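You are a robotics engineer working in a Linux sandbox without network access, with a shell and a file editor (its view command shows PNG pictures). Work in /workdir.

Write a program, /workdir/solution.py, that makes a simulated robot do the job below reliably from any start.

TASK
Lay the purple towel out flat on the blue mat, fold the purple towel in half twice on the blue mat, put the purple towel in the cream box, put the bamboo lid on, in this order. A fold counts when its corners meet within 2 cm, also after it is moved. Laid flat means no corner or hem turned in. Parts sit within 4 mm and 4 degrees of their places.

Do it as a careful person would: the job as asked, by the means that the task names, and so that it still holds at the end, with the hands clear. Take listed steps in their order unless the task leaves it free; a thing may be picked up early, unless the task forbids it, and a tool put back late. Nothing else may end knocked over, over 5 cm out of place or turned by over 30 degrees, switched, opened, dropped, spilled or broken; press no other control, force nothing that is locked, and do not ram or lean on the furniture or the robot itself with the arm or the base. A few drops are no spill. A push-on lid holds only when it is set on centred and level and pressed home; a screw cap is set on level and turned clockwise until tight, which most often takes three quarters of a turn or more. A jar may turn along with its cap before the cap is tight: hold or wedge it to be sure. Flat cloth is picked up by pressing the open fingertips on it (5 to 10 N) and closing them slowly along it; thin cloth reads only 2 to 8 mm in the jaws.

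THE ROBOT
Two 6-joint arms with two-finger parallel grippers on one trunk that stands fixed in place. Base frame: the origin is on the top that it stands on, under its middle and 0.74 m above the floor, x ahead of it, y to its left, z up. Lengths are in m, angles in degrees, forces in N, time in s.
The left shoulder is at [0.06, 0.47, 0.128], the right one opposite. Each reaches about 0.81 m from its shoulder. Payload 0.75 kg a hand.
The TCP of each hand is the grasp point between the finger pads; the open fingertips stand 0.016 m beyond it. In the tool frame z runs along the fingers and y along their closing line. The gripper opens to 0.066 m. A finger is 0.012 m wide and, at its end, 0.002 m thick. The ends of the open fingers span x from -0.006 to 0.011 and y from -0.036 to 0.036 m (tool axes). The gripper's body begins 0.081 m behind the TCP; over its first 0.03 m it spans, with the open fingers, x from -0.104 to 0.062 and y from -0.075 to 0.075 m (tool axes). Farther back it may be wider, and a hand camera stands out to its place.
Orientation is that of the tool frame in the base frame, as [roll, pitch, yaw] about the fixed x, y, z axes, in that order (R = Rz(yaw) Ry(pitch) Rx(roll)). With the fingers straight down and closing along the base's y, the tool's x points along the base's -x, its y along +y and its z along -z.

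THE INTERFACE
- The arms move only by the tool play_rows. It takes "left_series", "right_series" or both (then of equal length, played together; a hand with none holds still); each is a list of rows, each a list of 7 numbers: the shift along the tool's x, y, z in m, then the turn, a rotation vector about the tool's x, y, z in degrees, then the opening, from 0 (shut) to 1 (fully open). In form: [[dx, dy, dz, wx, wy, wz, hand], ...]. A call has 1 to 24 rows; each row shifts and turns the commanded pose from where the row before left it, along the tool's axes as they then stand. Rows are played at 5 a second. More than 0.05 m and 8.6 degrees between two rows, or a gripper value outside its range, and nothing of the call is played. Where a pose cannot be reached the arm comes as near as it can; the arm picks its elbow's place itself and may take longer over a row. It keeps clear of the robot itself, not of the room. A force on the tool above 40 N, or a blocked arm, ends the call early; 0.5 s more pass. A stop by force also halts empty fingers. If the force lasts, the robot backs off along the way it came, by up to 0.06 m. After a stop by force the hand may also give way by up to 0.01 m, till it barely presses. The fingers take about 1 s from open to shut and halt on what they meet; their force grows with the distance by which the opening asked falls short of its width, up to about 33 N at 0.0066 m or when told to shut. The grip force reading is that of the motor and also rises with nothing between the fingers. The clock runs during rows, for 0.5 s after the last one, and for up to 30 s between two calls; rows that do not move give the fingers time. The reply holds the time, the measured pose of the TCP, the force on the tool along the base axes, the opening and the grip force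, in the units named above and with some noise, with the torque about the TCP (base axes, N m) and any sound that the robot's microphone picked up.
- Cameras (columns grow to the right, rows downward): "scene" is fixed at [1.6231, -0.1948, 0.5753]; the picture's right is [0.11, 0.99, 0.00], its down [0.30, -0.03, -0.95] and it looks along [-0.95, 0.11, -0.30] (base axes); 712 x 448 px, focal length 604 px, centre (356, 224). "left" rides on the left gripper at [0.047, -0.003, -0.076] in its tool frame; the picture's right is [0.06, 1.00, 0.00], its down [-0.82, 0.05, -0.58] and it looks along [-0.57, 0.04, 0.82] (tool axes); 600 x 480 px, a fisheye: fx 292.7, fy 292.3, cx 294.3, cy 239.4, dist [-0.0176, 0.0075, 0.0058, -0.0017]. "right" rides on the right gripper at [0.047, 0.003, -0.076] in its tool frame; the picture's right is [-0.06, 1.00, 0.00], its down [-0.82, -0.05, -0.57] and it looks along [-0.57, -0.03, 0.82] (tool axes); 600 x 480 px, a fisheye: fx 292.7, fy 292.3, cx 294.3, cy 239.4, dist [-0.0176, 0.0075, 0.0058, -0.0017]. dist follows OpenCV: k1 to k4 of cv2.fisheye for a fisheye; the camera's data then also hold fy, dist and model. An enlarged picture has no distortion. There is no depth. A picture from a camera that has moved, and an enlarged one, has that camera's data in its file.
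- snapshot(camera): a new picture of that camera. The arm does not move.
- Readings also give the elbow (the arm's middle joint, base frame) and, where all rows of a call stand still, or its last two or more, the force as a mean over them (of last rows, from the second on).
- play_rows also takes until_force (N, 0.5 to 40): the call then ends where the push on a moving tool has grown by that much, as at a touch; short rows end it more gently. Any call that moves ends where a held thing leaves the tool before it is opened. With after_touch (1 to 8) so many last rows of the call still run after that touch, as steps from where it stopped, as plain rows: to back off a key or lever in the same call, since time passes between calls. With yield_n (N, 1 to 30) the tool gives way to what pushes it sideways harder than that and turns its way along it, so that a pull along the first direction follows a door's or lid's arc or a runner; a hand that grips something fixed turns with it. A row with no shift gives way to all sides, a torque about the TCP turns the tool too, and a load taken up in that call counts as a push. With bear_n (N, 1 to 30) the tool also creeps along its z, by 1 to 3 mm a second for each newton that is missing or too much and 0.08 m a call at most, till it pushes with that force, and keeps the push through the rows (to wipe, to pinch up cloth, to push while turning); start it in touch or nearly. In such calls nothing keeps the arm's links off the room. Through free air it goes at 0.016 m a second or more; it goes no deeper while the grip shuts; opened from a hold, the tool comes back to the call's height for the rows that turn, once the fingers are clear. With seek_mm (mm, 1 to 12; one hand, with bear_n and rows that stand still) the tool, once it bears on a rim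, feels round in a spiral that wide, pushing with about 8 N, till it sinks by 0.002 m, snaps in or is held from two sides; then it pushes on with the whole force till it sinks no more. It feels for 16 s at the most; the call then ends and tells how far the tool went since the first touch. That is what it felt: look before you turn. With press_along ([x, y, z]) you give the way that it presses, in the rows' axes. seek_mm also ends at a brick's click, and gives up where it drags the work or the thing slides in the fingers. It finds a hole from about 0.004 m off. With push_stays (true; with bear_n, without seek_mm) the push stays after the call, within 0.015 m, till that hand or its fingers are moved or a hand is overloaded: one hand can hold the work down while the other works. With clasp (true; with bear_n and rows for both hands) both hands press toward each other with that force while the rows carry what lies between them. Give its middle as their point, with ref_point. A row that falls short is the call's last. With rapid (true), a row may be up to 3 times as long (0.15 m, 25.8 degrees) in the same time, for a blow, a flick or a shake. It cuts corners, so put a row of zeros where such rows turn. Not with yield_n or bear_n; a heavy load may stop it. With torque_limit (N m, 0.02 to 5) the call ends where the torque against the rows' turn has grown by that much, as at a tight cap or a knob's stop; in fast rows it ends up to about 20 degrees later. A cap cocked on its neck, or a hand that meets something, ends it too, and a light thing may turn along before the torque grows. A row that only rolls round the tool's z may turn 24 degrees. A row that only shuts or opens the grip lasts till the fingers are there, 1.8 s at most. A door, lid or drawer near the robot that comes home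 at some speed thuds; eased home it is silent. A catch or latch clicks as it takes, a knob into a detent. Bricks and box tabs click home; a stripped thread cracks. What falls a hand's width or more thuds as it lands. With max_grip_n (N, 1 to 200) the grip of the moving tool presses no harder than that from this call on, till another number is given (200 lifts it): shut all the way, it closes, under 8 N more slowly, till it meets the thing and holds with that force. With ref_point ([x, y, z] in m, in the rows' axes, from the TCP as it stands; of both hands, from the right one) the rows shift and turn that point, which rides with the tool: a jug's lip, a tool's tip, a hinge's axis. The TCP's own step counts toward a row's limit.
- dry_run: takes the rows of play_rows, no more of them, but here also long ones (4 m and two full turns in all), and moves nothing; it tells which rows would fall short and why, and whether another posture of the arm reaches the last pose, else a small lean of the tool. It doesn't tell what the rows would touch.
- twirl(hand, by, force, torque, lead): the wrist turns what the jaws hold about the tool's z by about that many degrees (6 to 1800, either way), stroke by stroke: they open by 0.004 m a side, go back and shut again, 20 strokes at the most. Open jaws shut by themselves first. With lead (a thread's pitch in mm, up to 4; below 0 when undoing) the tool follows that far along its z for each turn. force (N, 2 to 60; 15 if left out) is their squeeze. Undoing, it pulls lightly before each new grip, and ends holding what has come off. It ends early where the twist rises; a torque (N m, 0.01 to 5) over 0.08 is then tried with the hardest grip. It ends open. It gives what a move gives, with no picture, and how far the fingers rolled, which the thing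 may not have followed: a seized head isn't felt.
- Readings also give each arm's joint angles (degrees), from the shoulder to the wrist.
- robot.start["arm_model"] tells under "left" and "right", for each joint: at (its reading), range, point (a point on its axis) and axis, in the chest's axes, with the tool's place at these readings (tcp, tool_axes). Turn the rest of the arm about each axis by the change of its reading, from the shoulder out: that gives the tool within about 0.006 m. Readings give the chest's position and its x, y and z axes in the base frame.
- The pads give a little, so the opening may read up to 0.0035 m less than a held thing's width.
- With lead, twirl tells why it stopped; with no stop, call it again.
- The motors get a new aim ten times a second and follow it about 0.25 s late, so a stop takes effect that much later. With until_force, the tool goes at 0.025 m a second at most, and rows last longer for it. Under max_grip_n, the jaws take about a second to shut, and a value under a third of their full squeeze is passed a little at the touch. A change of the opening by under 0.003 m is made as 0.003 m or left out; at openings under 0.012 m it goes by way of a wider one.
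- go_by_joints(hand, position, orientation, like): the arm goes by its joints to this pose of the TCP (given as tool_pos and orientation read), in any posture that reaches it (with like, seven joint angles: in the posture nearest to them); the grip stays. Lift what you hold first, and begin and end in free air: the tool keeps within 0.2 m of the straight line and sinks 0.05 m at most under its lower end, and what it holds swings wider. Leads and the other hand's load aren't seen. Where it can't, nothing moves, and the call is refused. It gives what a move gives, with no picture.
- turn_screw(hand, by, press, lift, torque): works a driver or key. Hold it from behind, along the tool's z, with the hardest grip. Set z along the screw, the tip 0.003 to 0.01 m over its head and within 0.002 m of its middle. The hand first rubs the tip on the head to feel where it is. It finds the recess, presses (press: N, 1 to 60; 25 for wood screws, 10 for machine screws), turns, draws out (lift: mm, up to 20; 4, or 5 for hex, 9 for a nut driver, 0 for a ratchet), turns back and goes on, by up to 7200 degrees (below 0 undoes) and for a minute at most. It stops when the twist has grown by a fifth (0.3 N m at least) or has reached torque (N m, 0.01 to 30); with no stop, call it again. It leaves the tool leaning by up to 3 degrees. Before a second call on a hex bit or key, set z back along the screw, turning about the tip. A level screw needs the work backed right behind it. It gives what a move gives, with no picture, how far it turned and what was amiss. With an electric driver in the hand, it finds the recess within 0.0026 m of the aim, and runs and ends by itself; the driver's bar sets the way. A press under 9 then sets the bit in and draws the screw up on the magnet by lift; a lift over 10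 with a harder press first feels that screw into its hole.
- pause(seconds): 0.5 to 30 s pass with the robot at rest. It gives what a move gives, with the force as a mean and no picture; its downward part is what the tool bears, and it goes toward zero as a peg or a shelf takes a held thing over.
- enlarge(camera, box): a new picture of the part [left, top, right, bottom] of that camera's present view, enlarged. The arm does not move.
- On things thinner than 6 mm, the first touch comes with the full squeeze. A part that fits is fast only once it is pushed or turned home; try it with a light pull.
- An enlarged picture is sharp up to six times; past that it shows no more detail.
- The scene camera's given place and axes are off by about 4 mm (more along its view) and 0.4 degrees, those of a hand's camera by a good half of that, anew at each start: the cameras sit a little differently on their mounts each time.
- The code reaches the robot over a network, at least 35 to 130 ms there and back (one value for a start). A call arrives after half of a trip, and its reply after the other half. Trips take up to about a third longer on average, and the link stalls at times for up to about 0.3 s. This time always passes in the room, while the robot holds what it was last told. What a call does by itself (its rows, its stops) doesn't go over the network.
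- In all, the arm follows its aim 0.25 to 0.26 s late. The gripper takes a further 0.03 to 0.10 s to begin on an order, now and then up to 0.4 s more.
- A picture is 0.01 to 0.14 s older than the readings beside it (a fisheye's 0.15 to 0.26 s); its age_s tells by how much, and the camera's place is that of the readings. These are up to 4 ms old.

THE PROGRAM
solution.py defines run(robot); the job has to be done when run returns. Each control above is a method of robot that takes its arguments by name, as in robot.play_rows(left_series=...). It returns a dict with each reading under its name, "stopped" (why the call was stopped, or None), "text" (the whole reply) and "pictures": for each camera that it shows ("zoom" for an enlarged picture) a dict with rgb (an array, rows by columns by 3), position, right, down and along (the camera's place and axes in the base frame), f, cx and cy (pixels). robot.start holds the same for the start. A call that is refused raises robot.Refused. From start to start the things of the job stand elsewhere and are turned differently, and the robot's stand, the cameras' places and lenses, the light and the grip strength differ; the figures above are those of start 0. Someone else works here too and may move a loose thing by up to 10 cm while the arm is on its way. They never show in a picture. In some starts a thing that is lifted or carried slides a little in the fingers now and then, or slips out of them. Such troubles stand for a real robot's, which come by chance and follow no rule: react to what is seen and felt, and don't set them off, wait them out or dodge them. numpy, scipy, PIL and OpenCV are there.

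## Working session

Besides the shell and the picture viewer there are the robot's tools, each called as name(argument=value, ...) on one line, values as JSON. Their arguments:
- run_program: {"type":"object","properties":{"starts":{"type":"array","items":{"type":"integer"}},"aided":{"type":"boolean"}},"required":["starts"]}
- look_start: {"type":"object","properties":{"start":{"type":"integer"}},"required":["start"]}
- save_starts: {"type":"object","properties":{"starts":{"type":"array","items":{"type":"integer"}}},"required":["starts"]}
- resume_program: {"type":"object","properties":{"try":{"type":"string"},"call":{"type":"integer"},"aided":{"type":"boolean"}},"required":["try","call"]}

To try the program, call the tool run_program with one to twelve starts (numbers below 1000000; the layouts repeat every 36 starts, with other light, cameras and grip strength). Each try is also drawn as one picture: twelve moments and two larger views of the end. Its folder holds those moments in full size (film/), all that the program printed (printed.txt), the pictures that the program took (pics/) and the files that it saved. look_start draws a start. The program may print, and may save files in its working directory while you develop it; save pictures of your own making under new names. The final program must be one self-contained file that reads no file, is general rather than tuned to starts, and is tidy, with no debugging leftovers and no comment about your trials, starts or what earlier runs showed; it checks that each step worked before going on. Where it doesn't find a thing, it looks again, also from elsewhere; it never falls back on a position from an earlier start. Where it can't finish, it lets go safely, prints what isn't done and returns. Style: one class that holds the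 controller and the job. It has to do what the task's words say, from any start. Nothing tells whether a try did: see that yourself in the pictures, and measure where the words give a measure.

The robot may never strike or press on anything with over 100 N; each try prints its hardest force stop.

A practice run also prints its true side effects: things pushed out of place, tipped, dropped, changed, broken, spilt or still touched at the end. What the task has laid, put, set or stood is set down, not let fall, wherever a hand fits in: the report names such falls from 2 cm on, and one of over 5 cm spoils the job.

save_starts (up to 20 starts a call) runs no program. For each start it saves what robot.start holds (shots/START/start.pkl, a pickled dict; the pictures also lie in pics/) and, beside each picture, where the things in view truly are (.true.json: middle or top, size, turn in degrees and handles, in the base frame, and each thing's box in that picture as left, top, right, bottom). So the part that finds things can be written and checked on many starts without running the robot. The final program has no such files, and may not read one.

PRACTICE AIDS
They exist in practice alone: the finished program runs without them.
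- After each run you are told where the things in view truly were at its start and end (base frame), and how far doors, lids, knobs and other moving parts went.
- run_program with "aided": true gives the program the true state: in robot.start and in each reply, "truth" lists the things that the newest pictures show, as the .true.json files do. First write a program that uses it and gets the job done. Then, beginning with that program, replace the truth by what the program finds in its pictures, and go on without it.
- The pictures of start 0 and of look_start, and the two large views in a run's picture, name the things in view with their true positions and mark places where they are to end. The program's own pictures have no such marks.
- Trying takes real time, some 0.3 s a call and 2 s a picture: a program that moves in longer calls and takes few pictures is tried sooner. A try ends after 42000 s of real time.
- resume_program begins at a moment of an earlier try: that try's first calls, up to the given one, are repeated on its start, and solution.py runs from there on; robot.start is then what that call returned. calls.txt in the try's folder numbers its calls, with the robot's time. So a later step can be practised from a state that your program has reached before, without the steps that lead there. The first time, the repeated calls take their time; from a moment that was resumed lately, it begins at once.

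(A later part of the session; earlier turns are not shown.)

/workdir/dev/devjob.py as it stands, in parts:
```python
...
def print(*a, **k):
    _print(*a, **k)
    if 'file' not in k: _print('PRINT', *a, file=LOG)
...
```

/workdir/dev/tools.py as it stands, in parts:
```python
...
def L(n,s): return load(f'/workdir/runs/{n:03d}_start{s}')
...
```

```bash
cd /workdir; f() { grep -v 'BOX\|STEP find_box' runs/013_start$1/log.txt | sed -E 's/\|l [^|]*//; s/ w[0-9]+ / /; s/cpu.*//' | cut -c1-175; }; f 21 | sed -n '/STEP put_lid_on/,$p' | head -95
```

```text
STEP put_lid_on at #5 t6.7 v3
    #6 t9.1 n7 |r [0.309, -0.1978, 0.3204] [179.5, 0.5, -176.6] F[7.2, 8.0, 6.9] o0.0661 g0.0 
    #8 look right v3 True [ 2.3 -0.8  0.8] [-0.7  0.5 -3.5] pose [ 0.311 -0.199  0.305 -0.11  -0.012 -0.322] 
      fit [0.3345, -0.2017, 0.053] [-0.84, 1.31, 0.5] [0.41, 1.0, 0.47, 1.0]
      fit [0.338, -0.2028, 0.0526] [-1.26, 0.93, 0.42] [0.28, 1.0, 1.0, 1.0]
    #9 t13.7 n7 |r [0.3339, -0.2041, 0.1278] [178.6, 1.3, -177.5] F[1.6, 0.5, 2.4] o0.0661 g0.0 
    #11 look right v4 True [ 2.2 -0.6 -0.1] [-0.7  0.5 -3.7] pose [ 0.336 -0.205  0.111 -1.323  0.764  0.621] 
      fit [0.3441, -0.2008, 0.0513] [-2.64, -1.9, -1.19] [0.0, 1.0, 0.47, 0.62]
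      fit [0.3389, -0.2016, 0.0545] [-1.63, -0.39, -0.4] [0.0, 1.0, 0.53, 0.62]
    #12 t17.3 n9 |r [0.3092, -0.4215, 0.275] [179.9, -1.1, -176.5] F[-0.5, 2.1, -5.5] o0.0661 g0.1 
    #14 look right v5 False [ 2.2 -0.6 -0.1] [-0.7  0.5 -3.7] pose [ 0.311 -0.422  0.259 -0.246 -1.565 -0.544] 
      fit [0.3606, -0.4278, 0.0113] [-1.87, 0.5, -0.76] [1.0, 1.0, 1.0, 1.0]
STEP take_lid at #14 t18.4 v6
      lid ([0.336, -0.203, 0.028], 89.0, 0) ([0.358, -0.424, 0.017], 88.0, 0)
    #15 t21.7 n7 |r [0.3608, -0.4282, 0.0915] [179.9, 2.7, -177.9] F[0.8, -1.0, 3.5] o0.0661 g0.0 
    #17 look right v6 False [ 2.2 -0.6 -0.1] [-0.7  0.5 -3.7] pose [ 0.364 -0.429  0.075 -1.621  2.136 -0.625] 
      fit [0.3604, -0.4256, 0.0105] [-1.74, 0.34, -1.0] [0.0, 0.97, 0.53, 0.69]
      lid ([0.336, -0.203, 0.028], 89.0, 0) ([0.358, -0.424, 0.017], 88.0, 0)
    #18 t23.9 n2 |r [0.3583, -0.4257, 0.0348] [-179.7, 1.2, -178.4] F[1.4, -0.5, 2.6] o0.0661 g0.0 
      lid ([0.336, -0.203, 0.028], 89.0, 0) ([0.358, -0.426, 0.017], 88.0, 0)
    #19 t25.2 n1 |r [0.3568, -0.4253, 0.033] [-179.8, 0.8, -178.3] F[0.6, 0.3, 5.0] o0.0227 g33.0 
      lid ([0.336, -0.203, 0.028], 89.0, 0) ([0.354, -0.426, 0.095], 88.0, 1)
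    #20 t26.4 n3 |r [0.3529, -0.4257, 0.1111] [-179.5, -1.0, -178.3] F[0.1, -1.4, -6.4] o0.0227 g33.1 
      lid ([0.336, -0.203, 0.028], 89.0, 0) ([0.336, -0.206, 0.111], 90.0, 0)
    #21 t28.2 n6 |r [0.3339, -0.2035, 0.1271] [179.6, 1.5, -176.7] F[-6.1, -6.4, -3.6] o0.0227 g33.2 
STEP seat_lid at #21 t28.2 v7
    #23 look right v7 False [ 2.2 -0.6 -0.1] [-0.7  0.5 -3.7] pose [ 0.337 -0.203  0.111 -0.527  0.938 -0.263] 
      fit [0.3376, -0.2028, 0.1056] [-0.12, 0.98, -0.21] [0.0, 0.47, 0.41, 0.44]
      lid ([0.336, -0.203, 0.028], 89.0, 0) ([0.34, -0.198, 0.086], 89.0, 1)
    #24 t30.2 n1 |r [0.3385, -0.1962, 0.1026] [179.1, 1.1, -177.9] F[1.1, 1.2, 1.7] o0.0227 g33.4 
      lid ([0.336, -0.203, 0.028], 89.0, 0) ([0.34, -0.204, 0.079], 88.0, 1)
    #25 t31.0 n1 |r [0.338, -0.2014, 0.0947] [179.9, 0.2, -178.6] F[1.2, 0.8, 2.3] o0.0227 g33.2 
      lid ([0.336, -0.205, 0.028], 89.0, 0) ([0.342, -0.204, 0.069], 89.0, 2)
    #26 t36.0 n22 |r [0.3403, -0.202, 0.0836] [179.7, 0.1, -178.8] F[4.4, 4.7, 6.3] o0.0224 g32.8 
      lid ([0.336, -0.205, 0.028], 89.0, 0) ([0.342, -0.204, 0.069], 89.0, 2)
    #27 t37.1 n1 |r [0.3395, -0.2026, 0.0828] [179.9, -0.1, -178.8] F[1.7, 2.1, 1.9] o0.0395 g0.1 
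      lid ([0.336, -0.205, 0.028], 89.0, 0) ([0.342, -0.204, 0.069], 89.0, 2)
    #28 t37.9 n1 |r [0.3365, -0.2058, 0.106] [-179.0, -1.3, -178.8] F[-0.8, -0.6, -3.7] o0.0395 g0.1 
      lid ([0.336, -0.205, 0.028], 89.0, 0) ([0.342, -0.204, 0.069], 89.0, 2)
    #29 t39.1 n1 |r [0.3383, -0.2041, 0.1229] [179.4, 0.5, -178.4] F[0.7, -0.2, -3.9] o0.0655 g0.1 
    #31 look right v8 False [ 2.2 -0.6 -0.1] [-0.7  0.5 -3.7] pose [ 0.34  -0.204  0.107 -2.035  0.059  0.03 ] 
      fit [0.3442, -0.2029, 0.0627] [-1.35, 1.84, -0.03] [0.0, 1.0, 0.53, 0.62]
SETBACK in put_lid_on: the lid did not sink into its seat
PRINT Trying again: the lid did not sink into its seat.
STEP recover at #31 t40.2 v9
      lid ([0.336, -0.205, 0.028], 89.0, 0) ([0.342, -0.204, 0.069], 89.0, 2)
    #32 t42.6 n8 |r [0.2772, -0.3552, 0.255] [179.4, 1.0, -155.6] F[1.7, 2.2, -1.4] o0.0655 g0.0 
      lid ([0.336, -0.205, 0.028], 89.0, 0) ([0.342, -0.204, 0.069], 89.0, 2)
    #33 t44.6 n7 |r [0.3185, -0.2031, 0.3369] [179.0, 1.2, -177.9] F[-6.2, -7.6, -8.4] o0.0655 g0.0 
    #35 look right v9 False [ 2.2 -0.6 -0.1] [-0.7  0.5 -3.7] pose [ 0.321 -0.204  0.321 -1.626  0.662  0.317] 
      lid ([0.336, -0.205, 0.028], 89.0, 0) ([0.342, -0.204, 0.069], 89.0, 2)
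    #36 t50.4 n14 |r [0.3116, -0.1623, 0.3321] [179.3, -0.9, 93.7] F[0.7, -1.1, -0.1] o0.0655 g0.0 
    #38 look right v10 False [ 2.2 -0.6 -0.1] [-0.7  0.5 -3.7] pose [  0.314  -0.163   0.316 -90.146   0.137   0.35 ] 
      lid ([0.336, -0.205, 0.028], 89.0, 0) ([0.342, -0.204, 0.069], 89.0, 2)
    #39 t53.7 n3 |r [0.309, -0.1958, 0.3287] [179.7, -0.4, 93.8] F[2.6, 4.1, 1.7] o0.0655 g0.0 
    #41 look right v11 False [ 2.2 -0.6 -0.1] [-0.7  0.5 -3.7] pose [  0.311  -0.197   0.313 -89.839  -0.367  -0.348] 
      fit [0.3214, -0.2084, 0.0755] [-90.62, 1.64, -3.06] [1.0, 0.0, 0.03, 0.84]
      lid ([0.336, -0.205, 0.028], 89.0, 0) ([0.342, -0.204, 0.069], 89.0, 2)
    #42 t59.9 n14 |r [0.3079, -0.2022, 0.3306] [179.5, 0.7, -176.2] F[6.4, 8.3, 7.1] o0.0655 g0.0 
    #44 look right v12 False [ 2.2 -0.6 -0.1] [-0.7  0.5 -3.7] pose [ 0.31  -0.203  0.315  0.066  0.134 -0.148] 
      fit [0.3454, -0.2002, 0.072] [-2.95, -3.47, -2.16] [0.66, 1.0, 0.44, 1.0]
STEP take_lid at #44 t60.9 v13
      lid ([0.336, -0.205, 0.028], 89.0, 0) ([0.342, -0.204, 0.069], 89.0, 2)
    #45 t64.1 n7 |r [0.3413, -0.2006, 0.1501] [-179.2, -1.8, -179.0] F[0.8, 1.3, 4.5] o0.0655 g0.0 
    #47 look right v13 False [ 2.2 -0.6 -0.1] [-0.7  0.5 -3.7] pose [ 0.343 -0.202  0.134 -2.731 -2.407 -1.462] 
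      fit [0.3434, -0.2031, 0.0623] [-1.41, 1.86, -0.0] [0.0, 1.0, 0.53, 0.75]
      lid ([0.336, -0.205, 0.028], 89.0, 0) ([0.342, -0.204, 0.069], 89.0, 2)
    #48 t66.3 n2 |r [0.3417, -0.2058, 0.0873] [179.3, 1.8, -178.4] F[1.3, 1.3, 3.0] o0.0655 g0.1 
      lid ([0.336, -0.205, 0.028], 89.0, 0) ([0.342, -0.204, 0.069], 89.0, 2)
    #49 t67.1 n1 |r [0.341, -0.2034, 0.0853] [179.3, 2.6, -177.5] F[2.1, 0.0, 2.1] o0.0655 g0.1 
      lid ([0.336, -0.205, 0.028], 89.0, 0) ([0.342, -0.206, 0.069], 89.0, 2)
    #50 t68.5 n1 |r [0.3409, -0.2035, 0.0851] [179.4, 2.6, -177.6] F[0.6, -0.8, 5.7] o0.023 g32.8 
      lid ([0.335, -0.207, 0.028], 89.0, 0) ([0.338, -0.208, 0.09], 89.0, 1)
    #51 t69.4 n2 |r [0.3365, -0.2055, 0.1068] [-179.2, 0.8, -177.6] F[0.7, -0.5, -7.3] o0.0227 g32.8 
STEP put_lid_back at #51 t69.4 v14
      lid ([0.335, -0.207, 0.028], 89.0, 0) ([0.364, -0.417, 0.046], 88.0, 3)
    #52 t71.8 n9 |r [0.3633, -0.4169, 0.0618] [179.0, 2.5, -178.0] F[0.1, -0.4, 0.7] o0.0227 g32.9 
      lid ([0.335, -0.207, 0.028], 89.0, 0) ([0.364, -0.417, 0.039], 88.0, 3)
    #53 t73.7 n7 |r [0.3639, -0.417, 0.0552] [179.0, 2.6, -178.0] F[1.0, 0.0, 2.1] o0.0227 g32.5 
      lid ([0.335, -0.207, 0.028], 89.0, 0) ([0.365, -0.417, 0.017], 88.0, 0)
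    #54 t74.7 n1 |r [0.3642, -0.4175, 0.055] [179.2, 2.7, -177.9] F[1.5, -1.4, 3.0] o0.0398 g0.1 
      lid ([0.335, -0.207, 0.028], 89.0, 0) ([0.365, -0.417, 0.017], 88.0, 0)
    #55 t75.7 n2 |r [0.3579, -0.4178, 0.0961] [179.2, 1.1, -177.9] F[0.3, -0.8, -4.1] o0.0398 g0.0 
STEP put_lid_on at #55 t75.7 v14
      lid ([0.335, -0.207, 0.028], 89.0, 0) ([0.365, -0.417, 0.017], 88.0, 0)
    #56 t78.2 n10 |r [0.3203, -0.1991, 0.3319] [179.5, 1.2, -177.7] F[-6.1, -7.3, -7.4] o0.0658 g0.0 
    #58 look right v14 True [ 2.8 -0.4  1.1] [-0.7  0.5 -3.5] pose [ 0.323 -0.2    0.318 -1.196  0.652 -0.214] 
      fit [0.3341, -0.2056, 0.0534] [-0.7, 1.13, 0.54] [0.41, 1.0, 0.38, 1.0]
      fit [0.3376, -0.2071, 0.0529] [-1.16, 0.8, 0.43] [0.34, 1.0, 1.0, 1.0]
      lid ([0.335, -0.207, 0.028], 89.0, 0) ([0.365, -0.417, 0.017], 88.0, 0)
    #59 t82.9 n8 |r [0.3345, -0.2055, 0.1247] [178.6, 1.6, -177.5] F[1.0, 1.8, 2.9] o0.0658 g0.1 
    #61 look right v15 True [ 2.6 -0.6  0.4] [-0.7  0.6 -3.7] pose [ 0.337 -0.206  0.109 -1.228  1.052  0.725] 
      fit [0.3427, -0.2048, 0.0518] [-2.4, -1.69, -1.08] [0.0, 1.0, 0.41, 0.59]
      fit [0.3377, -0.2058, 0.0547] [-1.56, -0.25, -0.42] [0.0, 1.0, 0.53, 0.59]
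      lid ([0.335, -0.207, 0.028], 89.0, 0) ([0.365, -0.417, 0.017], 88.0, 0)
```

```bash
cd /workdir; f() { grep -v 'BOX\|STEP find_box' runs/013_start$1/log.txt | sed -E 's/\|l [^|]*//; s/ w[0-9]+ / /; s/cpu.*//' | cut -c1-175; }; f 10 | sed -n '/STEP take_lid/,/PRINT/p' | head -70;  echo; f 23 | sed -n '/STEP put_lid_on/,/PRINT/p' | head -16; python - <<'E'
exec(open('/workdir/dev/tools.py').read())
V,C=L(13,23)
for n,c in enumerate(C[:16]):
    t=[x for x in c[2].get('truth') or [] if x['name'] in('cream box') and 'centre' in x]
    print(n+1,c[0],c[2].get('t'),c[2].get('right_tool_pos'),[(x['centre'],x['yaw']) for x in t])
E
```

```text
STEP take_lid at #17 t23.1 v7
      lid ([0.286, -0.207, 0.028], 109.0, 0) ([0.302, -0.488, 0.017], 92.0, 0)
    #18 t26.4 n7 |r [0.3123, -0.4877, 0.0888] [178.2, 1.1, -176.7] F[0.7, 1.4, 3.3] o0.066 g0.1 
    #20 look right v7 False [ 3.6 -1.5 -1. ] [-1.8 -1.5  0.4] pose [ 0.317 -0.489  0.071  3.792  2.639  0.119] 
      fit [0.3084, -0.4879, 0.0099] [2.11, 2.0, 0.2] [0.0, 1.0, 0.5, 0.53]
      lid ([0.286, -0.207, 0.028], 109.0, 0) ([0.302, -0.488, 0.017], 92.0, 0)
    #21 t28.7 n2 |r [0.3046, -0.4859, 0.0348] [177.8, 0.8, -178.2] F[1.4, -0.1, 2.8] o0.066 g0.1 
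      lid ([0.286, -0.207, 0.028], 109.0, 0) ([0.302, -0.487, 0.017], 92.0, 0)
    #22 t30.1 n1 |r [0.3039, -0.486, 0.0337] [177.8, 0.5, -178.5] F[0.5, 2.1, 3.5] o0.0231 g27.8 
      lid ([0.286, -0.207, 0.028], 109.0, 0) ([0.298, -0.493, 0.017], 92.0, 0)
    #23 t31.9 n3 |r [0.3012, -0.4865, 0.1139] [177.6, -0.8, -177.9] F[1.2, 1.5, -0.3] o0.0 g21.5 stopped in row 3 (right hand): the held thing left the tool; the commanded pos
SETBACK in take_lid: the load slipped out of the fingers
SETBACK in put_lid_on: the load slipped out of the fingers
PRINT Trying again: the load slipped out of the fingers.
STEP take_lid at #33 t45.6 v11
      lid ([0.286, -0.207, 0.028], 109.0, 0) ([0.298, -0.493, 0.017], 92.0, 0)
    #34 t49.2 n7 |r [0.3094, -0.4884, 0.0884] [178.1, 1.1, -176.8] F[0.8, 1.6, 4.2] o0.066 g0.1 
    #36 look right v11 False [ 3.6 -1.4 -1. ] [-1.8 -1.5  0.4] pose [ 0.314 -0.489  0.07   3.803  2.54   0.329] 
      fit [0.3046, -0.4926, 0.0097] [2.07, 1.98, 0.2] [0.0, 1.0, 0.53, 0.56]
      lid ([0.286, -0.207, 0.028], 109.0, 0) ([0.298, -0.493, 0.017], 92.0, 0)
    #37 t51.5 n2 |r [0.2987, -0.4908, 0.0356] [178.1, 0.8, -178.0] F[1.9, 0.3, 2.5] o0.066 g0.1 
      lid ([0.286, -0.207, 0.028], 109.0, 0) ([0.298, -0.492, 0.017], 92.0, 0)
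    #38 t52.9 n1 |r [0.2981, -0.4911, 0.0339] [178.1, 0.6, -178.1] F[-1.0, 0.0, 3.2] o0.0234 g27.5 
      lid ([0.286, -0.207, 0.028], 109.0, 0) ([0.296, -0.494, 0.095], 91.0, 1)
    #39 t54.1 n3 |r [0.2967, -0.492, 0.1118] [177.7, -0.9, -178.5] F[-0.2, 0.5, -7.2] o0.0234 g27.6 
      lid ([0.286, -0.207, 0.028], 109.0, 0) ([0.292, -0.214, 0.111], 108.0, 1)
    #40 t56.3 n8 |r [0.2887, -0.2137, 0.1281] [178.3, -0.4, -161.6] F[-5.0, -6.5, -4.5] o0.0234 g28.1 
STEP seat_lid at #40 t56.3 v12
    #42 look right v12 False [ 3.6 -1.4 -1. ] [-1.8 -1.5  0.4] pose [ 0.293 -0.215  0.111 18.838  0.546 -0.266] 
      fit [0.2939, -0.2143, 0.105] [17.94, 1.58, -0.46] [0.0, 0.47, 0.34, 0.53]
      lid ([0.286, -0.207, 0.028], 109.0, 0) ([0.29, -0.205, 0.085], 109.0, 1)
    #43 t58.3 n1 |r [0.2877, -0.2048, 0.103] [177.3, -0.6, -161.1] F[0.6, 1.2, 1.6] o0.0234 g28.0 
      lid ([0.286, -0.207, 0.028], 109.0, 0) ([0.285, -0.206, 0.078], 110.0, 0)
    #44 t59.1 n1 |r [0.2829, -0.206, 0.0956] [177.5, -1.9, -160.1] F[1.6, 0.6, 0.8] o0.0234 g27.9 
      lid ([0.284, -0.208, 0.028], 110.0, 0) ([0.285, -0.205, 0.069], 110.0, 2)
    #45 t64.0 n22 |r [0.2825, -0.2056, 0.0843] [177.5, -2.1, -159.7] F[5.0, 3.5, 6.0] o0.0225 g28.0 
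      lid ([0.284, -0.208, 0.028], 110.0, 0) ([0.284, -0.205, 0.069], 110.0, 2)
    #46 t66.0 n1 |r [0.2816, -0.2065, 0.0843] [177.7, -2.5, -159.7] F[-1.3, -2.2, -0.2] o0.0396 g0.0 
      lid ([0.284, -0.208, 0.028], 110.0, 0) ([0.284, -0.205, 0.069], 110.0, 2)
    #47 t66.8 n1 |r [0.2794, -0.2084, 0.1107] [178.1, -3.5, -159.7] F[0.2, -0.1, -3.7] o0.0396 g0.2 
      lid ([0.284, -0.208, 0.028], 110.0, 0) ([0.284, -0.205, 0.069], 110.0, 2)
    #48 t68.1 n1 |r [0.2845, -0.2063, 0.1226] [178.1, -1.0, -161.0] F[-0.4, -0.6, -4.4] o0.0657 g0.0 
    #50 look right v13 False [ 3.6 -1.4 -1. ] [-1.8 -1.5  0.4] pose [ 0.288 -0.208  0.106 19.417 -0.101 -0.287] 
      fit [0.2858, -0.2067, 0.0628] [19.64, -0.67, 2.36] [0.0, 1.0, 0.44, 0.56]
SETBACK in put_lid_on: the lid did not sink into its seat
PRINT Trying again: the lid did not sink into its seat.
STEP take_lid at #54 t74.7 v15
      lid ([0.284, -0.208, 0.028], 110.0, 0) ([0.284, -0.205, 0.069], 110.0, 2)
    #55 t78.3 n8 |r [0.2805, -0.2035, 0.143] [175.6, -0.3, -159.6] F[-0.1, 2.8, 3.6] o0.0657 g0.1 
    #57 look right v15 False [ 3.6 -1.4 -1. ] [-1.8 -1.5  0.4] pose [ 0.284 -0.204  0.126 20.851 -0.372  2.259] 
      fit [0.2861, -0.2064, 0.0626] [19.61, -0.71, 2.22] [0.0, 1.0, 0.53, 0.56]
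      lid ([0.284, -0.208, 0.028], 110.0, 0) ([0.284, -0.205, 0.069], 110.0, 2)
    #58 t80.5 n2 |r [0.2809, -0.2052, 0.0884] [175.3, -0.5, -160.5] F[-0.1, 2.2, 2.7] o0.0657 g0.2 
      lid ([0.284, -0.208, 0.028], 110.0, 0) ([0.284, -0.205, 0.069], 110.0, 2)
    #59 t81.8 n1 |r [0.2803, -0.2056, 0.0862] [175.5, -0.9, -160.5] F[-0.6, 0.2, 3.1] o0.0231 g27.6 
      lid ([0.283, -0.208, 0.028], 109.0, 0) ([0.284, -0.209, 0.092], 109.0, 2)
    #60 t82.8 n2 |r [0.2801, -0.2097, 0.1099] [176.3, -2.7, -160.5] F[-0.4, -0.6, -7.4] o0.0231 g27.9 
STEP put_lid_back at #60 t82.8 v16
      lid ([0.283, -0.208, 0.028], 109.0, 0) ([0.304, -0.488, 0.041], 92.0, 3)
    #61 t85.6 n11 |r [0.301, -0.4865, 0.0578] [177.3, 2.3, -178.9] F[1.4, 1.3, 1.2] o0.0231 g28.1 
      lid ([0.283, -0.208, 0.028], 109.0, 0) ([0.304, -0.487, 0.035], 92.0, 3)
    #62 t87.6 n7 |r [0.3013, -0.4867, 0.0518] [177.3, 2.4, -179.0] F[0.7, 0.8, 1.6] o0.0231 g28.2 
      lid ([0.283, -0.208, 0.028], 109.0, 0) ([0.305, -0.487, 0.017], 92.0, 0)
    #63 t89.0 n1 |r [0.3014, -0.4872, 0.0516] [177.5, 2.5, -178.9] F[-1.3, -0.4, 0.1] o0.0402 g0.0 
      lid ([0.283, -0.208, 0.028], 109.0, 0) ([0.305, -0.487, 0.017], 92.0, 0)
    #64 t90.0 n2 |r [0.2976, -0.4858, 0.0928] [177.0, 1.1, -178.5] F[-0.6, 1.4, -4.4] o0.0402 g0.1 
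STEP put_lid_on at #64 t90.0 v16
      lid ([0.283, -0.208, 0.028], 109.0, 0) ([0.305, -0.487, 0.017], 92.0, 0)
    #65 t92.8 n11 |r [0.2703, -0.2163, 0.3313] [178.1, -0.1, -161.8] F[-4.4, -5.3, -7.4] o0.066 g0.0 
    #67 look right v16 True [ 3.  -0.7 -0.5] [-1.8 -1.6 -1.1] pose [ 0.274 -0.217  0.315 17.137  0.908 -0.005] 

STEP put_lid_on at #5 t6.9 v3
    #6 t9.8 n8 |r [0.3052, -0.2925, 0.3212] [176.5, 0.3, 178.8] F[5.7, 5.5, 5.8] o0.0659 g0.2 
    #8 look right v3 True [ 4.2 -8.3 -0.6] [-3.6  1.4  1.4] pose [ 0.309 -0.301  0.304  0.044 -1.042 -0.043] 
    #9 t13.8 n4 |r [0.3532, -0.2869, 0.3274] [176.4, 1.5, -178.5] F[-7.0, -3.8, -6.5] o0.0659 g0.1 
    #11 look right v4 True [ 3.  -6.9 -0.1] [-3.6  1.5  1.3] pose [ 0.356 -0.294  0.312  2.832 -0.17   0.094] 
      fit [0.3799, -0.2898, 0.0567] [4.19, 0.54, -0.1] [0.97, 1.0, 0.97, 1.0]
      fit [0.3846, -0.2911, 0.0528] [4.34, 0.24, -0.13] [0.47, 1.0, 1.0, 1.0]
    #12 t18.5 n8 |r [0.3816, -0.284, 0.128] [176.4, 2.3, -177.2] F[0.2, 0.2, 3.9] o0.0659 g0.1 
    #14 look right v5 True [ 2.5 -6.4 -1.2] [-3.5  1.6  2.4] pose [ 0.384 -0.29   0.11   5.301  0.337  0.272] 
      fit [0.3843, -0.2871, 0.054] [4.11, -0.01, 0.03] [0.0, 0.0, 0.5, 0.56]
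      fit [0.3845, -0.2887, 0.0548] [4.07, -0.18, -0.05] [0.0, 0.0, 0.5, 0.59]
SETBACK in put_lid_on: the box is not where it was
PRINT Trying again: the box is not where it was.
STEP put_lid_on at #15 t22.1 v6
    #16 t24.0 n6 |r [0.3613, -0.285, 0.3325] [176.1, 2.5, -178.5] F[-6.7, -4.2, -7.4] o0.0659 g0.0 
    #18 look right v6 True [ 3.3 -7.  -0.7] [-3.5  1.6  1.2] pose [ 0.365 -0.292  0.316  2.797  0.741  0.458] 
1 snapshot None None [([0.383, -0.289, 0.028], 94.0)]
2 play_rows 5.8 [0.3124, -0.1313, 0.3094] [([0.383, -0.289, 0.028], 94.0)]
3 pause 6.9 [0.3125, -0.1313, 0.3096] [([0.383, -0.289, 0.028], 94.0)]
4 snapshot None None [([0.383, -0.289, 0.028], 94.0)]
5 snapshot None None [([0.383, -0.289, 0.028], 94.0)]
6 play_rows 9.8 [0.3052, -0.2925, 0.3212] [([0.383, -0.289, 0.028], 94.0)]
7 pause 10.9 [0.3047, -0.293, 0.3211] [([0.383, -0.289, 0.028], 94.0)]
8 snapshot None None [([0.383, -0.289, 0.028], 94.0)]
9 play_rows 13.8 [0.3532, -0.2869, 0.3274] [([0.383, -0.289, 0.028], 94.0)]
10 pause 14.9 [0.3533, -0.2869, 0.3276] [([0.383, -0.289, 0.028], 94.0)]
11 snapshot None None [([0.383, -0.289, 0.028], 94.0)]
12 play_rows 18.5 [0.3816, -0.284, 0.128] [([0.382, -0.289, 0.028], 94.0)]
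13 pause 19.7 [0.3815, -0.2841, 0.1276] [([0.321, -0.292, 0.028], 94.0)]
14 snapshot None None [([0.321, -0.292, 0.028], 94.0)]
15 play_rows 22.1 [0.2783, -0.3541, 0.2484] [([0.321, -0.292, 0.028], 94.0)]
16 play_rows 24.0 [0.3613, -0.285, 0.3325] [([0.321, -0.292, 0.028], 94.0)]
```

```bash
cd /workdir; ls; ls dev; wc -l dev/core.py dev/sight.py dev/job.py dev/devjob.py; cat dev/mk.sh; cat dev/core.py
```

```text
__pycache__
dev
pics
runs
shots
solution.py
start0
view
awb.py
base.py
cam.py
colstat.py
core.py
devjob.py
e1.py
e2.py
e3.py
e4.py
e5.py
e6.py
e_cal.py
ecommon.py
fit0.py
job.py
job0.py
job_v1.py
mk.sh
sight.py
t_a.py
t_box.py
t_box2.py
t_cast.py
t_chk.py
t_fit.py
t_hang.py
t_list.py
t_mat.py
t_out.py
t_out2.py
t_tips.py
tools.py
x_lid.py
  343 dev/core.py
  209 dev/sight.py
  599 dev/job.py
   91 dev/devjob.py
 1242 total
#!/bin/bash
# mk.sh clean | dev [extra]
cd /workdir
if [ "$1" = clean ]; then cat dev/core.py dev/sight.py dev/job.py > solution.py; else cat dev/core.py dev/sight.py dev/job.py dev/devjob.py $2 > solution.py; fi
python -m py_compile solution.py && python -m pyflakes solution.py 2>/dev/null | head
from types import SimpleNamespace

import cv2
import numpy as np
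from scipy.ndimage import gaussian_filter, gaussian_filter1d, maximum_filter1d
from scipy.optimize import least_squares
from scipy.spatial import cKDTree
from scipy.spatial.transform import Rotation

HANDS = ("left", "right")
SHOULDER = {"left": np.array([0.06, 0.47, 0.128]), "right": np.array([0.06, -0.47, 0.128])}
UPPER_ARM, FOREARM, WRIST_TO_TCP, TCP_TO_TIP = 0.3059, 0.3, 0.2, 0.016
FULL_OPENING = 0.066
FINGER_CORNER = (0.0075, 0.034)
FINGERS_DOWN = np.diag([-1.0, 1.0, -1.0])

MAT_HALF = np.array([0.185, 0.23])
GRID_HALF, GRID_STEP = np.array([0.16, 0.2]), 0.04
TABLE_TINT = np.array([-0.075, -0.035])

TOWEL_WIDTH, TOWEL_LENGTH, LAYER = 0.297, 0.396, 0.0055
FOLDED = {1: (0.393, 0.143), 2: (0.189, 0.142)}
EDGE_INSET, EDGE_BITE, EDGE_GRIP, HELD_HEM = 0.018, 0.012, 0.7, 0.031
STACK_INSET, STACK_BITE, STACK_GRIP = 0.06, 0.02, 1.0

CASE_HALF, OPENING_HALF = np.array([0.124, 0.099]), np.array([0.12, 0.095])
RIM_HEIGHT, PLATE, PLUG, KNOB_GRIP = 0.055, 0.005, 0.007, 0.008

PARKING = {"left": ((0.3, 0.42), 0.25, 0), "right": ((0.28, -0.36), 0.24, 20)}
CLEAR_HEIGHT = 0.11

CELL = 0.002
PLAN = np.stack(np.meshgrid(np.arange(0.0, 0.66, CELL), np.arange(-0.8, 0.8, CELL), indexing="ij"), -1)
WORKTOP = (np.abs(PLAN - [0.34, 0]) < [0.26, 0.64]).all(-1)


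class Setback(Exception):
    """A step did not work out."""


# ---------------------------------------------------------------- geometry
# A hand's pose is [x, y, z, yaw, lean_x, lean_y]: the point between its fingertips, the heading
# of its camera (the jaws close across it), and how far the fingers are swung toward +x and +y.

def rotation(vector):
    return Rotation.from_rotvec(np.asarray(vector, float)).as_matrix()


def turn(degrees):
    return rotation([0, 0, np.radians(degrees)])


def heading(degrees):
    return np.array([np.cos(np.radians(degrees)), np.sin(np.radians(degrees))])


def bearing(vector):
    return float(np.degrees(np.arctan2(vector[1], vector[0])))


def wrap(degrees, period=360.0):
    return (degrees + period / 2) % period - period / 2


def unit(vector):
    return vector / (np.linalg.norm(vector, axis=-1, keepdims=True) + 1e-12)


def across(vector):
    return np.array([-vector[1], vector[0]])


def axes_of(pose):
    return rotation(np.radians([pose[5], -pose[4], 0])) @ turn(pose[3]) @ FINGERS_DOWN


def pose_of(hand, tip, axes):
    lean = unit(axes[:2, 2]) * np.degrees(np.arccos(np.clip(-axes[2, 2], -1, 1)))
    upright = rotation(np.radians([lean[1], -lean[0], 0])).T @ axes
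    arm = bearing(tip - SHOULDER[hand])
    return np.array([*tip, arm + wrap(bearing(-upright[:, 0]) - arm), *lean])


def within_reach(hand, pose):
    """Whether the arm gets to the pose with some room to spare in every joint."""
    axes = axes_of(pose)
    wrist = pose[:3] - (WRIST_TO_TCP + TCP_TO_TIP) * axes[:, 2] - SHOULDER[hand]
    span = np.linalg.norm(wrist)
    if not 0.17 < span < 0.588:
        return False
    rise = np.arcsin(wrist[2] / span)
    upper = rise + np.arccos((UPPER_ARM**2 + span**2 - FOREARM**2) / (2 * UPPER_ARM * span))
    fore = rise - np.arccos((FOREARM**2 + span**2 - UPPER_ARM**2) / (2 * FOREARM * span))
    local = (turn(bearing(wrist)) @ rotation([0, -fore, 0])).T @ axes
    bend = np.degrees(np.arccos(np.clip(local[0, 2], -1, 1)))
    roll = np.degrees(np.arctan2(local[0, 1], -local[0, 0]))
    return bool(np.degrees(upper) > 13 and 12 < bend < 119 and abs(roll) < 166)


def posture(hand, spot, height, yaw, level=False, standoff=0.0):
    """The most upright pose that reaches the point, or points at it from a standoff.

    Level: with both fingertips equally high, if it can."""
    out = unit(np.asarray(spot) - SHOULDER[hand][:2])
    yaw = bearing(out) + wrap(yaw - bearing(out))
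    along = heading(yaw) * np.sign(heading(yaw) @ out + 1e-9)
    for way, most in [(along, 35)] * level + [(out, 95)]:
        for lean in np.arange(0, most, 2.0):
            pose = np.array([*spot, height, yaw, *(way * lean)])
            pose[:3] -= standoff * axes_of(pose)[:, 2]
            if within_reach(hand, pose):
                return pose
    raise Setback(f"a place is out of the {hand} hand's reach")


def swung(hand, pose, lean):
    """The pose with as much of this further lean as the arm allows."""
    poses = [pose + [0, 0, 0, 0, *(share * np.asarray(lean))] for share in np.linspace(1, 0, 11)]
    return next((pose for pose in poses if within_reach(hand, pose)), pose)


def read_pose(reading, hand):
    axes = Rotation.from_euler("xyz", reading[hand + "_orientation"], degrees=True).as_matrix()
    return np.array(reading[hand + "_tool_pos"], float), axes


def with_sag(hand, tcp, axes):
    """The aim that lets the soft arm come to rest at this pose."""
    out = tcp[:2] - SHOULDER[hand][:2]
    return tcp + [0, 0, 0.055 * out @ out], rotation([*across(out) * -0.058, 0]) @ axes


# ---------------------------------------------------------------- pictures

def make_view(picture, cast=(0.0, 0.0)):
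    """A picture with its camera, its log brightness and its red and blue tints against green."""
    u, _, vt = np.linalg.svd(np.array([picture["right"], picture["down"], picture["along"]]).T)
    logs = np.log(cv2.GaussianBlur(picture["rgb"].astype(np.float32), (0, 0), 1.0) + 4)
    return SimpleNamespace(
        rgb=picture["rgb"], at=np.array(picture["position"], float), axes=u @ vt,
        focal=np.array([picture["f"], picture.get("fy", picture["f"])]),
        centre=np.array([picture["cx"], picture["cy"]]),
        fisheye=np.array(picture["dist"]) if picture.get("model") == "fisheye" else None,
        light=logs[..., 1], red=logs[..., 0] - logs[..., 1] - np.float32(cast[0]),
        blue=logs[..., 2] - logs[..., 1] - np.float32(cast[1]))


def lens_gain(view, angle):
    return np.polyval([*view.fisheye[::-1], 1.0], np.minimum(angle**2, 2.5))


def project(view, points):
    local = (np.asarray(points, float) - view.at) @ view.axes
    if view.fisheye is None:
        return local[..., :2] / np.maximum(local[..., 2:], 1e-6) * view.focal + view.centre
    angle = np.arctan2(np.linalg.norm(local[..., :2], axis=-1, keepdims=True), local[..., 2:])
    return unit(local[..., :2]) * angle * lens_gain(view, angle) * view.focal + view.centre


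def rays(view, pixels):
    flat = (np.asarray(pixels, float) - view.centre) / view.focal
    if view.fisheye is None:
        return unit(np.concatenate([flat, np.ones_like(flat[..., :1])], -1)) @ view.axes.T
    angle = radius = np.linalg.norm(flat, axis=-1, keepdims=True)
    for _ in range(4):
        angle = radius / lens_gain(view, angle)
    return np.concatenate([unit(flat) * np.sin(angle), np.cos(angle)], -1) @ view.axes.T


def on_level(view, pixels, height=0.0):
    """Where the pixels' rays meet a level plane (x, y)."""
    ray = rays(view, pixels)
    return view.at[:2] + ray[..., :2] * (height - view.at[2]) / np.minimum(ray[..., 2:], -1e-3)


def sample(image, pixels):
    """The image's values at an array of pixels; 0 outside it."""
    pixels = np.asarray(pixels, np.float32)
    flat = pixels.reshape(-1, 2)
    rows = np.zeros((len(flat) // 1024 + 1, 1024, 2), np.float32)
    rows.reshape(-1, 2)[:len(flat)] = flat
    values = cv2.remap(image.astype(np.float32), rows, None, cv2.INTER_LINEAR)
    return values.reshape(-1, *image.shape[2:])[:len(flat)].reshape(*pixels.shape[:-1], *image.shape[2:])


def morph(mask, operation, size):
    disc = cv2.getStructuringElement(cv2.MORPH_ELLIPSE, (size, size))
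    return cv2.morphologyEx(mask.astype(np.uint8), operation, disc) > 0


def lit(view, share):
    return view.light > np.percentile(view.light[::4, ::4], 95) + np.log(share)


def mat_mask(view):
    mask = (view.blue - view.red > 0.15) & (view.red < 0.1 * view.blue) & (view.blue > 0.06) & lit(view, 0.3)
    return morph(morph(mask, cv2.MORPH_CLOSE, 3), cv2.MORPH_OPEN, 5)


def table_mask(view):
    mask = np.hypot(view.red - TABLE_TINT[0], view.blue - TABLE_TINT[1]) < 0.05
    mask |= view.rgb.min(-1) > 230
    return morph(mask & lit(view, 0.45), cv2.MORPH_OPEN, 3)


def towel_mask(view, dimmest=0.42):
    mask = (view.red > 0.03) & (view.red > 0.17 * view.blue) & (view.blue > 0.07) & (view.red + view.blue > 0.15)
    bright = view.light + view.blue > np.percentile(view.light[::4, ::4], 95) + np.log(dimmest)
    return morph(mask & bright, cv2.MORPH_OPEN, 3)


def colour_cast(view):
    """How far this camera's rendering of the table top lies from the table's own tint."""
    x, y = np.meshgrid(np.arange(0.08, 0.52, 0.005), np.arange(-0.58, 0.58, 0.005))
    pixels = project(view, np.stack([x, y, 0 * x], -1))
    pixels = pixels[sample(lit(view, 0.55), pixels) > 0.99]
    clipped = sample(view.rgb.max(-1), pixels) > 250
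    casts = (sample(np.dstack([view.red, view.blue]), pixels) - TABLE_TINT) * ~clipped[:, None]
    bins = np.arange(-0.2, 0.201, 0.005)
    counts = gaussian_filter(np.histogram2d(*casts.T, bins=(bins, bins), weights=1 - 0.9 * clipped)[0], 3)
    choices = np.stack(np.meshgrid(bins[:-1], bins[:-1], indexing="ij"), -1) + 0.0025
    counts = (counts + 1e-6) * np.exp(-(choices**2).sum(-1) / 0.02)
    return choices[np.unravel_index(counts.argmax(), counts.shape)]


def crests(response, normal, where):
    """Sub-pixel maxima of a response along its normals: rows of x, y, normal x, normal y."""
    y, x = np.nonzero(where)
    at, normal = np.stack([x, y], -1), normal[y, x]
    before, here, after = sample(response, at - normal), response[y, x], sample(response, at + normal)
    shift = 0.5 * (before - after) / np.minimum(before - 2 * here + after, -1e-9)
    return np.hstack([at + normal * shift[:, None], normal])[(here >= before) & (here > after)]


def edges(image, where, least):
    slope = np.dstack([cv2.Sobel(image, -1, 1, 0), cv2.Sobel(image, -1, 0, 1)]) / 8
    size = np.linalg.norm(slope, axis=-1)
    return crests(size, unit(slope), where & (size > least))


def mat_marks(view):
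    """Points on the mat's outline and on its printed lines."""
    mat = mat_mask(view)
    grey = view.rgb[..., 0].astype(np.float32) + view.rgb[..., 1]
    border = morph(mat, cv2.MORPH_DILATE, 9) & morph(table_mask(view), cv2.MORPH_DILATE, 9)
    outline = edges(cv2.GaussianBlur(grey, (0, 0), 1.2), border, 8)
    smooth = cv2.GaussianBlur(np.log(grey + 8), (0, 0), 1.5)
    xx, xy, yy = (cv2.Sobel(smooth, -1, *order) / 4 for order in ((2, 0), (1, 1), (0, 2)))
    ridge, angle = np.hypot((xx - yy) / 2, xy) - (xx + yy) / 2, 0.5 * np.arctan2(-2 * xy, yy - xx)
    inside = morph(mat, cv2.MORPH_ERODE, 9) & (ridge > 0.006)
    return outline, crests(ridge, np.dstack([np.cos(angle), np.sin(angle)]), inside)


def thin(rows, most):
    return rows[::len(rows) // most + 1]


def move_view(view, pivot, error):
    """The view with its camera shifted by error[:3] and turned about the pivot by error[3:]."""
    spin = rotation(error[3:6])
    return SimpleNamespace(**{**vars(view), "at": pivot + error[:3] + spin @ (view.at - pivot), "axes": spin @ view.axes})


def fit_to_mat(view, pivot, guess, mat, spread):
    """The camera's error (shift, turn about the pivot) that puts the mat's lines in their places, or None."""
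    outline, lines = mat_marks(view)
    marks = np.vstack([thin(outline, 400), thin(lines, 1200)])
    printed = np.arange(len(marks)) >= len(thin(outline, 400))
    to_mat = turn(mat[2]).T
    seen = move_view(view, pivot, guess)
    spot = (on_level(seen, marks[:, :2]) - mat[:2]) @ to_mat[:2, :2].T
    along = marks[:, :2] + marks[:, [3, 2]] * [-1, 1]
    run = unit((on_level(seen, along) - mat[:2]) @ to_mat[:2, :2].T - spot)
    keep = (np.abs(spot) < MAT_HALF + 0.09).all(1) & (np.abs(run).max(1) > 0.95) & (rays(seen, marks[:, :2])[:, 2] < -0.3)
    if keep.sum() < 120:
        return None
    ray, printed = rays(view, marks[keep, :2]), printed[keep]
    sheet = unit(np.cross(ray, rays(view, along[keep])))
    fixed = np.abs(run[keep]).argmin(1)
    index = np.arange(len(ray))
    scale = np.repeat(spread, 3)

    def slant(spin):
        misses = (sheet @ (to_mat @ rotation(spin)).T)[index, 1 - fixed]
        return np.concatenate([misses / 0.05, (spin - guess[3:]) / scale[3:]])

    def misses(error):
        """How far each mark lies from its nearest line, in metres and in pixels."""
        spin = rotation(error[3:])
        eye = to_mat @ (pivot + error[:3] + spin @ (view.at - pivot) - [*mat[:2], 0])
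        way = ray @ (to_mat @ spin).T
        down = np.minimum(way[:, 2], -1e-3)
        place = eye[fixed] - way[index, fixed] * eye[2] / down
        line = np.clip(np.round(place / GRID_STEP) * GRID_STEP, -GRID_HALF[fixed], GRID_HALF[fixed])
        line = np.where(printed, line, np.sign(place) * MAT_HALF[fixed])
        return line - place, (line - place) * down / np.hypot(line - eye[fixed], eye[2]) * view.focal[0]

    def cost(error, width):
        miss = misses(error)[1] / width
        return np.concatenate([np.sign(miss) * np.sqrt(np.log1p(miss**2)) / 2, (error - guess) / scale])

    def on_outline(error):
        gaps = [misses(error)[0][~printed & (fixed == axis)] for axis in (0, 1)]
        return error + [*to_mat[:2, :2].T @ [np.median(gap) if len(gap) > 10 else 0 for gap in gaps], 0, 0, 0, 0]

    results = []
    upright = np.concatenate([guess[:3], least_squares(slant, guess[3:], loss="soft_l1", x_scale=0.01).x])
    for error in (guess, on_outline(upright), upright, on_outline(guess)):
        for width in (6.0, 2.0, 0.8):
            error = least_squares(cost, error, args=(width,), x_scale=scale, max_nfev=12, ftol=1e-3).x
        good = np.abs(misses(error)[1]) < 1.2
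        sides = [good[~printed & (fixed == axis)] for axis in (0, 1)]
        edge_share = min(side.mean() if len(side) > 20 else 1 for side in sides)
        plausible = (np.abs(error - guess) < 6 * scale).all() and np.linalg.norm(error[3:]) < 0.2
        if plausible and edge_share > 0.3 and min((good & (fixed == axis)).sum() for axis in (0, 1)) > 30:
            results.append((good.mean(), error))
            if good.mean() > 0.7 and edge_share > 0.6:
                break
    share, error = max(results, key=lambda result: result[0], default=(0, None))
    return error if share > 0.5 else None


def mount_shift(view, tcp, axes):
    """The camera's true place against its given one (tool axes), from the open fingers' outer corners."""
    corners = np.array([[FINGER_CORNER[0], side * FINGER_CORNER[1], TCP_TO_TIP] for side in (-1, 1)])
    expected = project(view, tcp + corners @ axes.T)
    dark = ~lit(view, 0.48) & (np.hypot(view.red, view.blue) < 0.16)
    count, labels = cv2.connectedComponents(morph(dark, cv2.MORPH_OPEN, 3).astype(np.uint8))
    found = []
    for side, pixel in zip((-1, 1), expected):
        x, y = (pixel + [side * 55, 55]).astype(int)
        rows, columns = np.nonzero(labels == max(np.bincount(labels[y - 15:y + 15, x - 15:x + 15].ravel(), minlength=2)[1:].argmax() + 1, 1))
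        points = np.stack([columns, rows], -1)
        points = points[np.linalg.norm(points - pixel, axis=1) < 50]
        if len(points) < 200:
            return None
        found.append(points[np.argsort(points @ [side * 0.6, 0.8])[:4]].mean(0))
    sight = rays(view, np.array(found)) @ axes
    eye = (view.at - tcp) @ axes
    normal = np.eye(3) - sight[:, :, None] * sight[:, None, :]
    shift = np.linalg.solve(normal.sum(0), np.einsum("nij,nj->i", normal, corners - eye))
    miss = np.abs(np.einsum("nij,nj->ni", normal, corners - eye - shift)).max()
    return shift if miss < 0.0012 and np.linalg.norm(shift) < 0.012 else None
```

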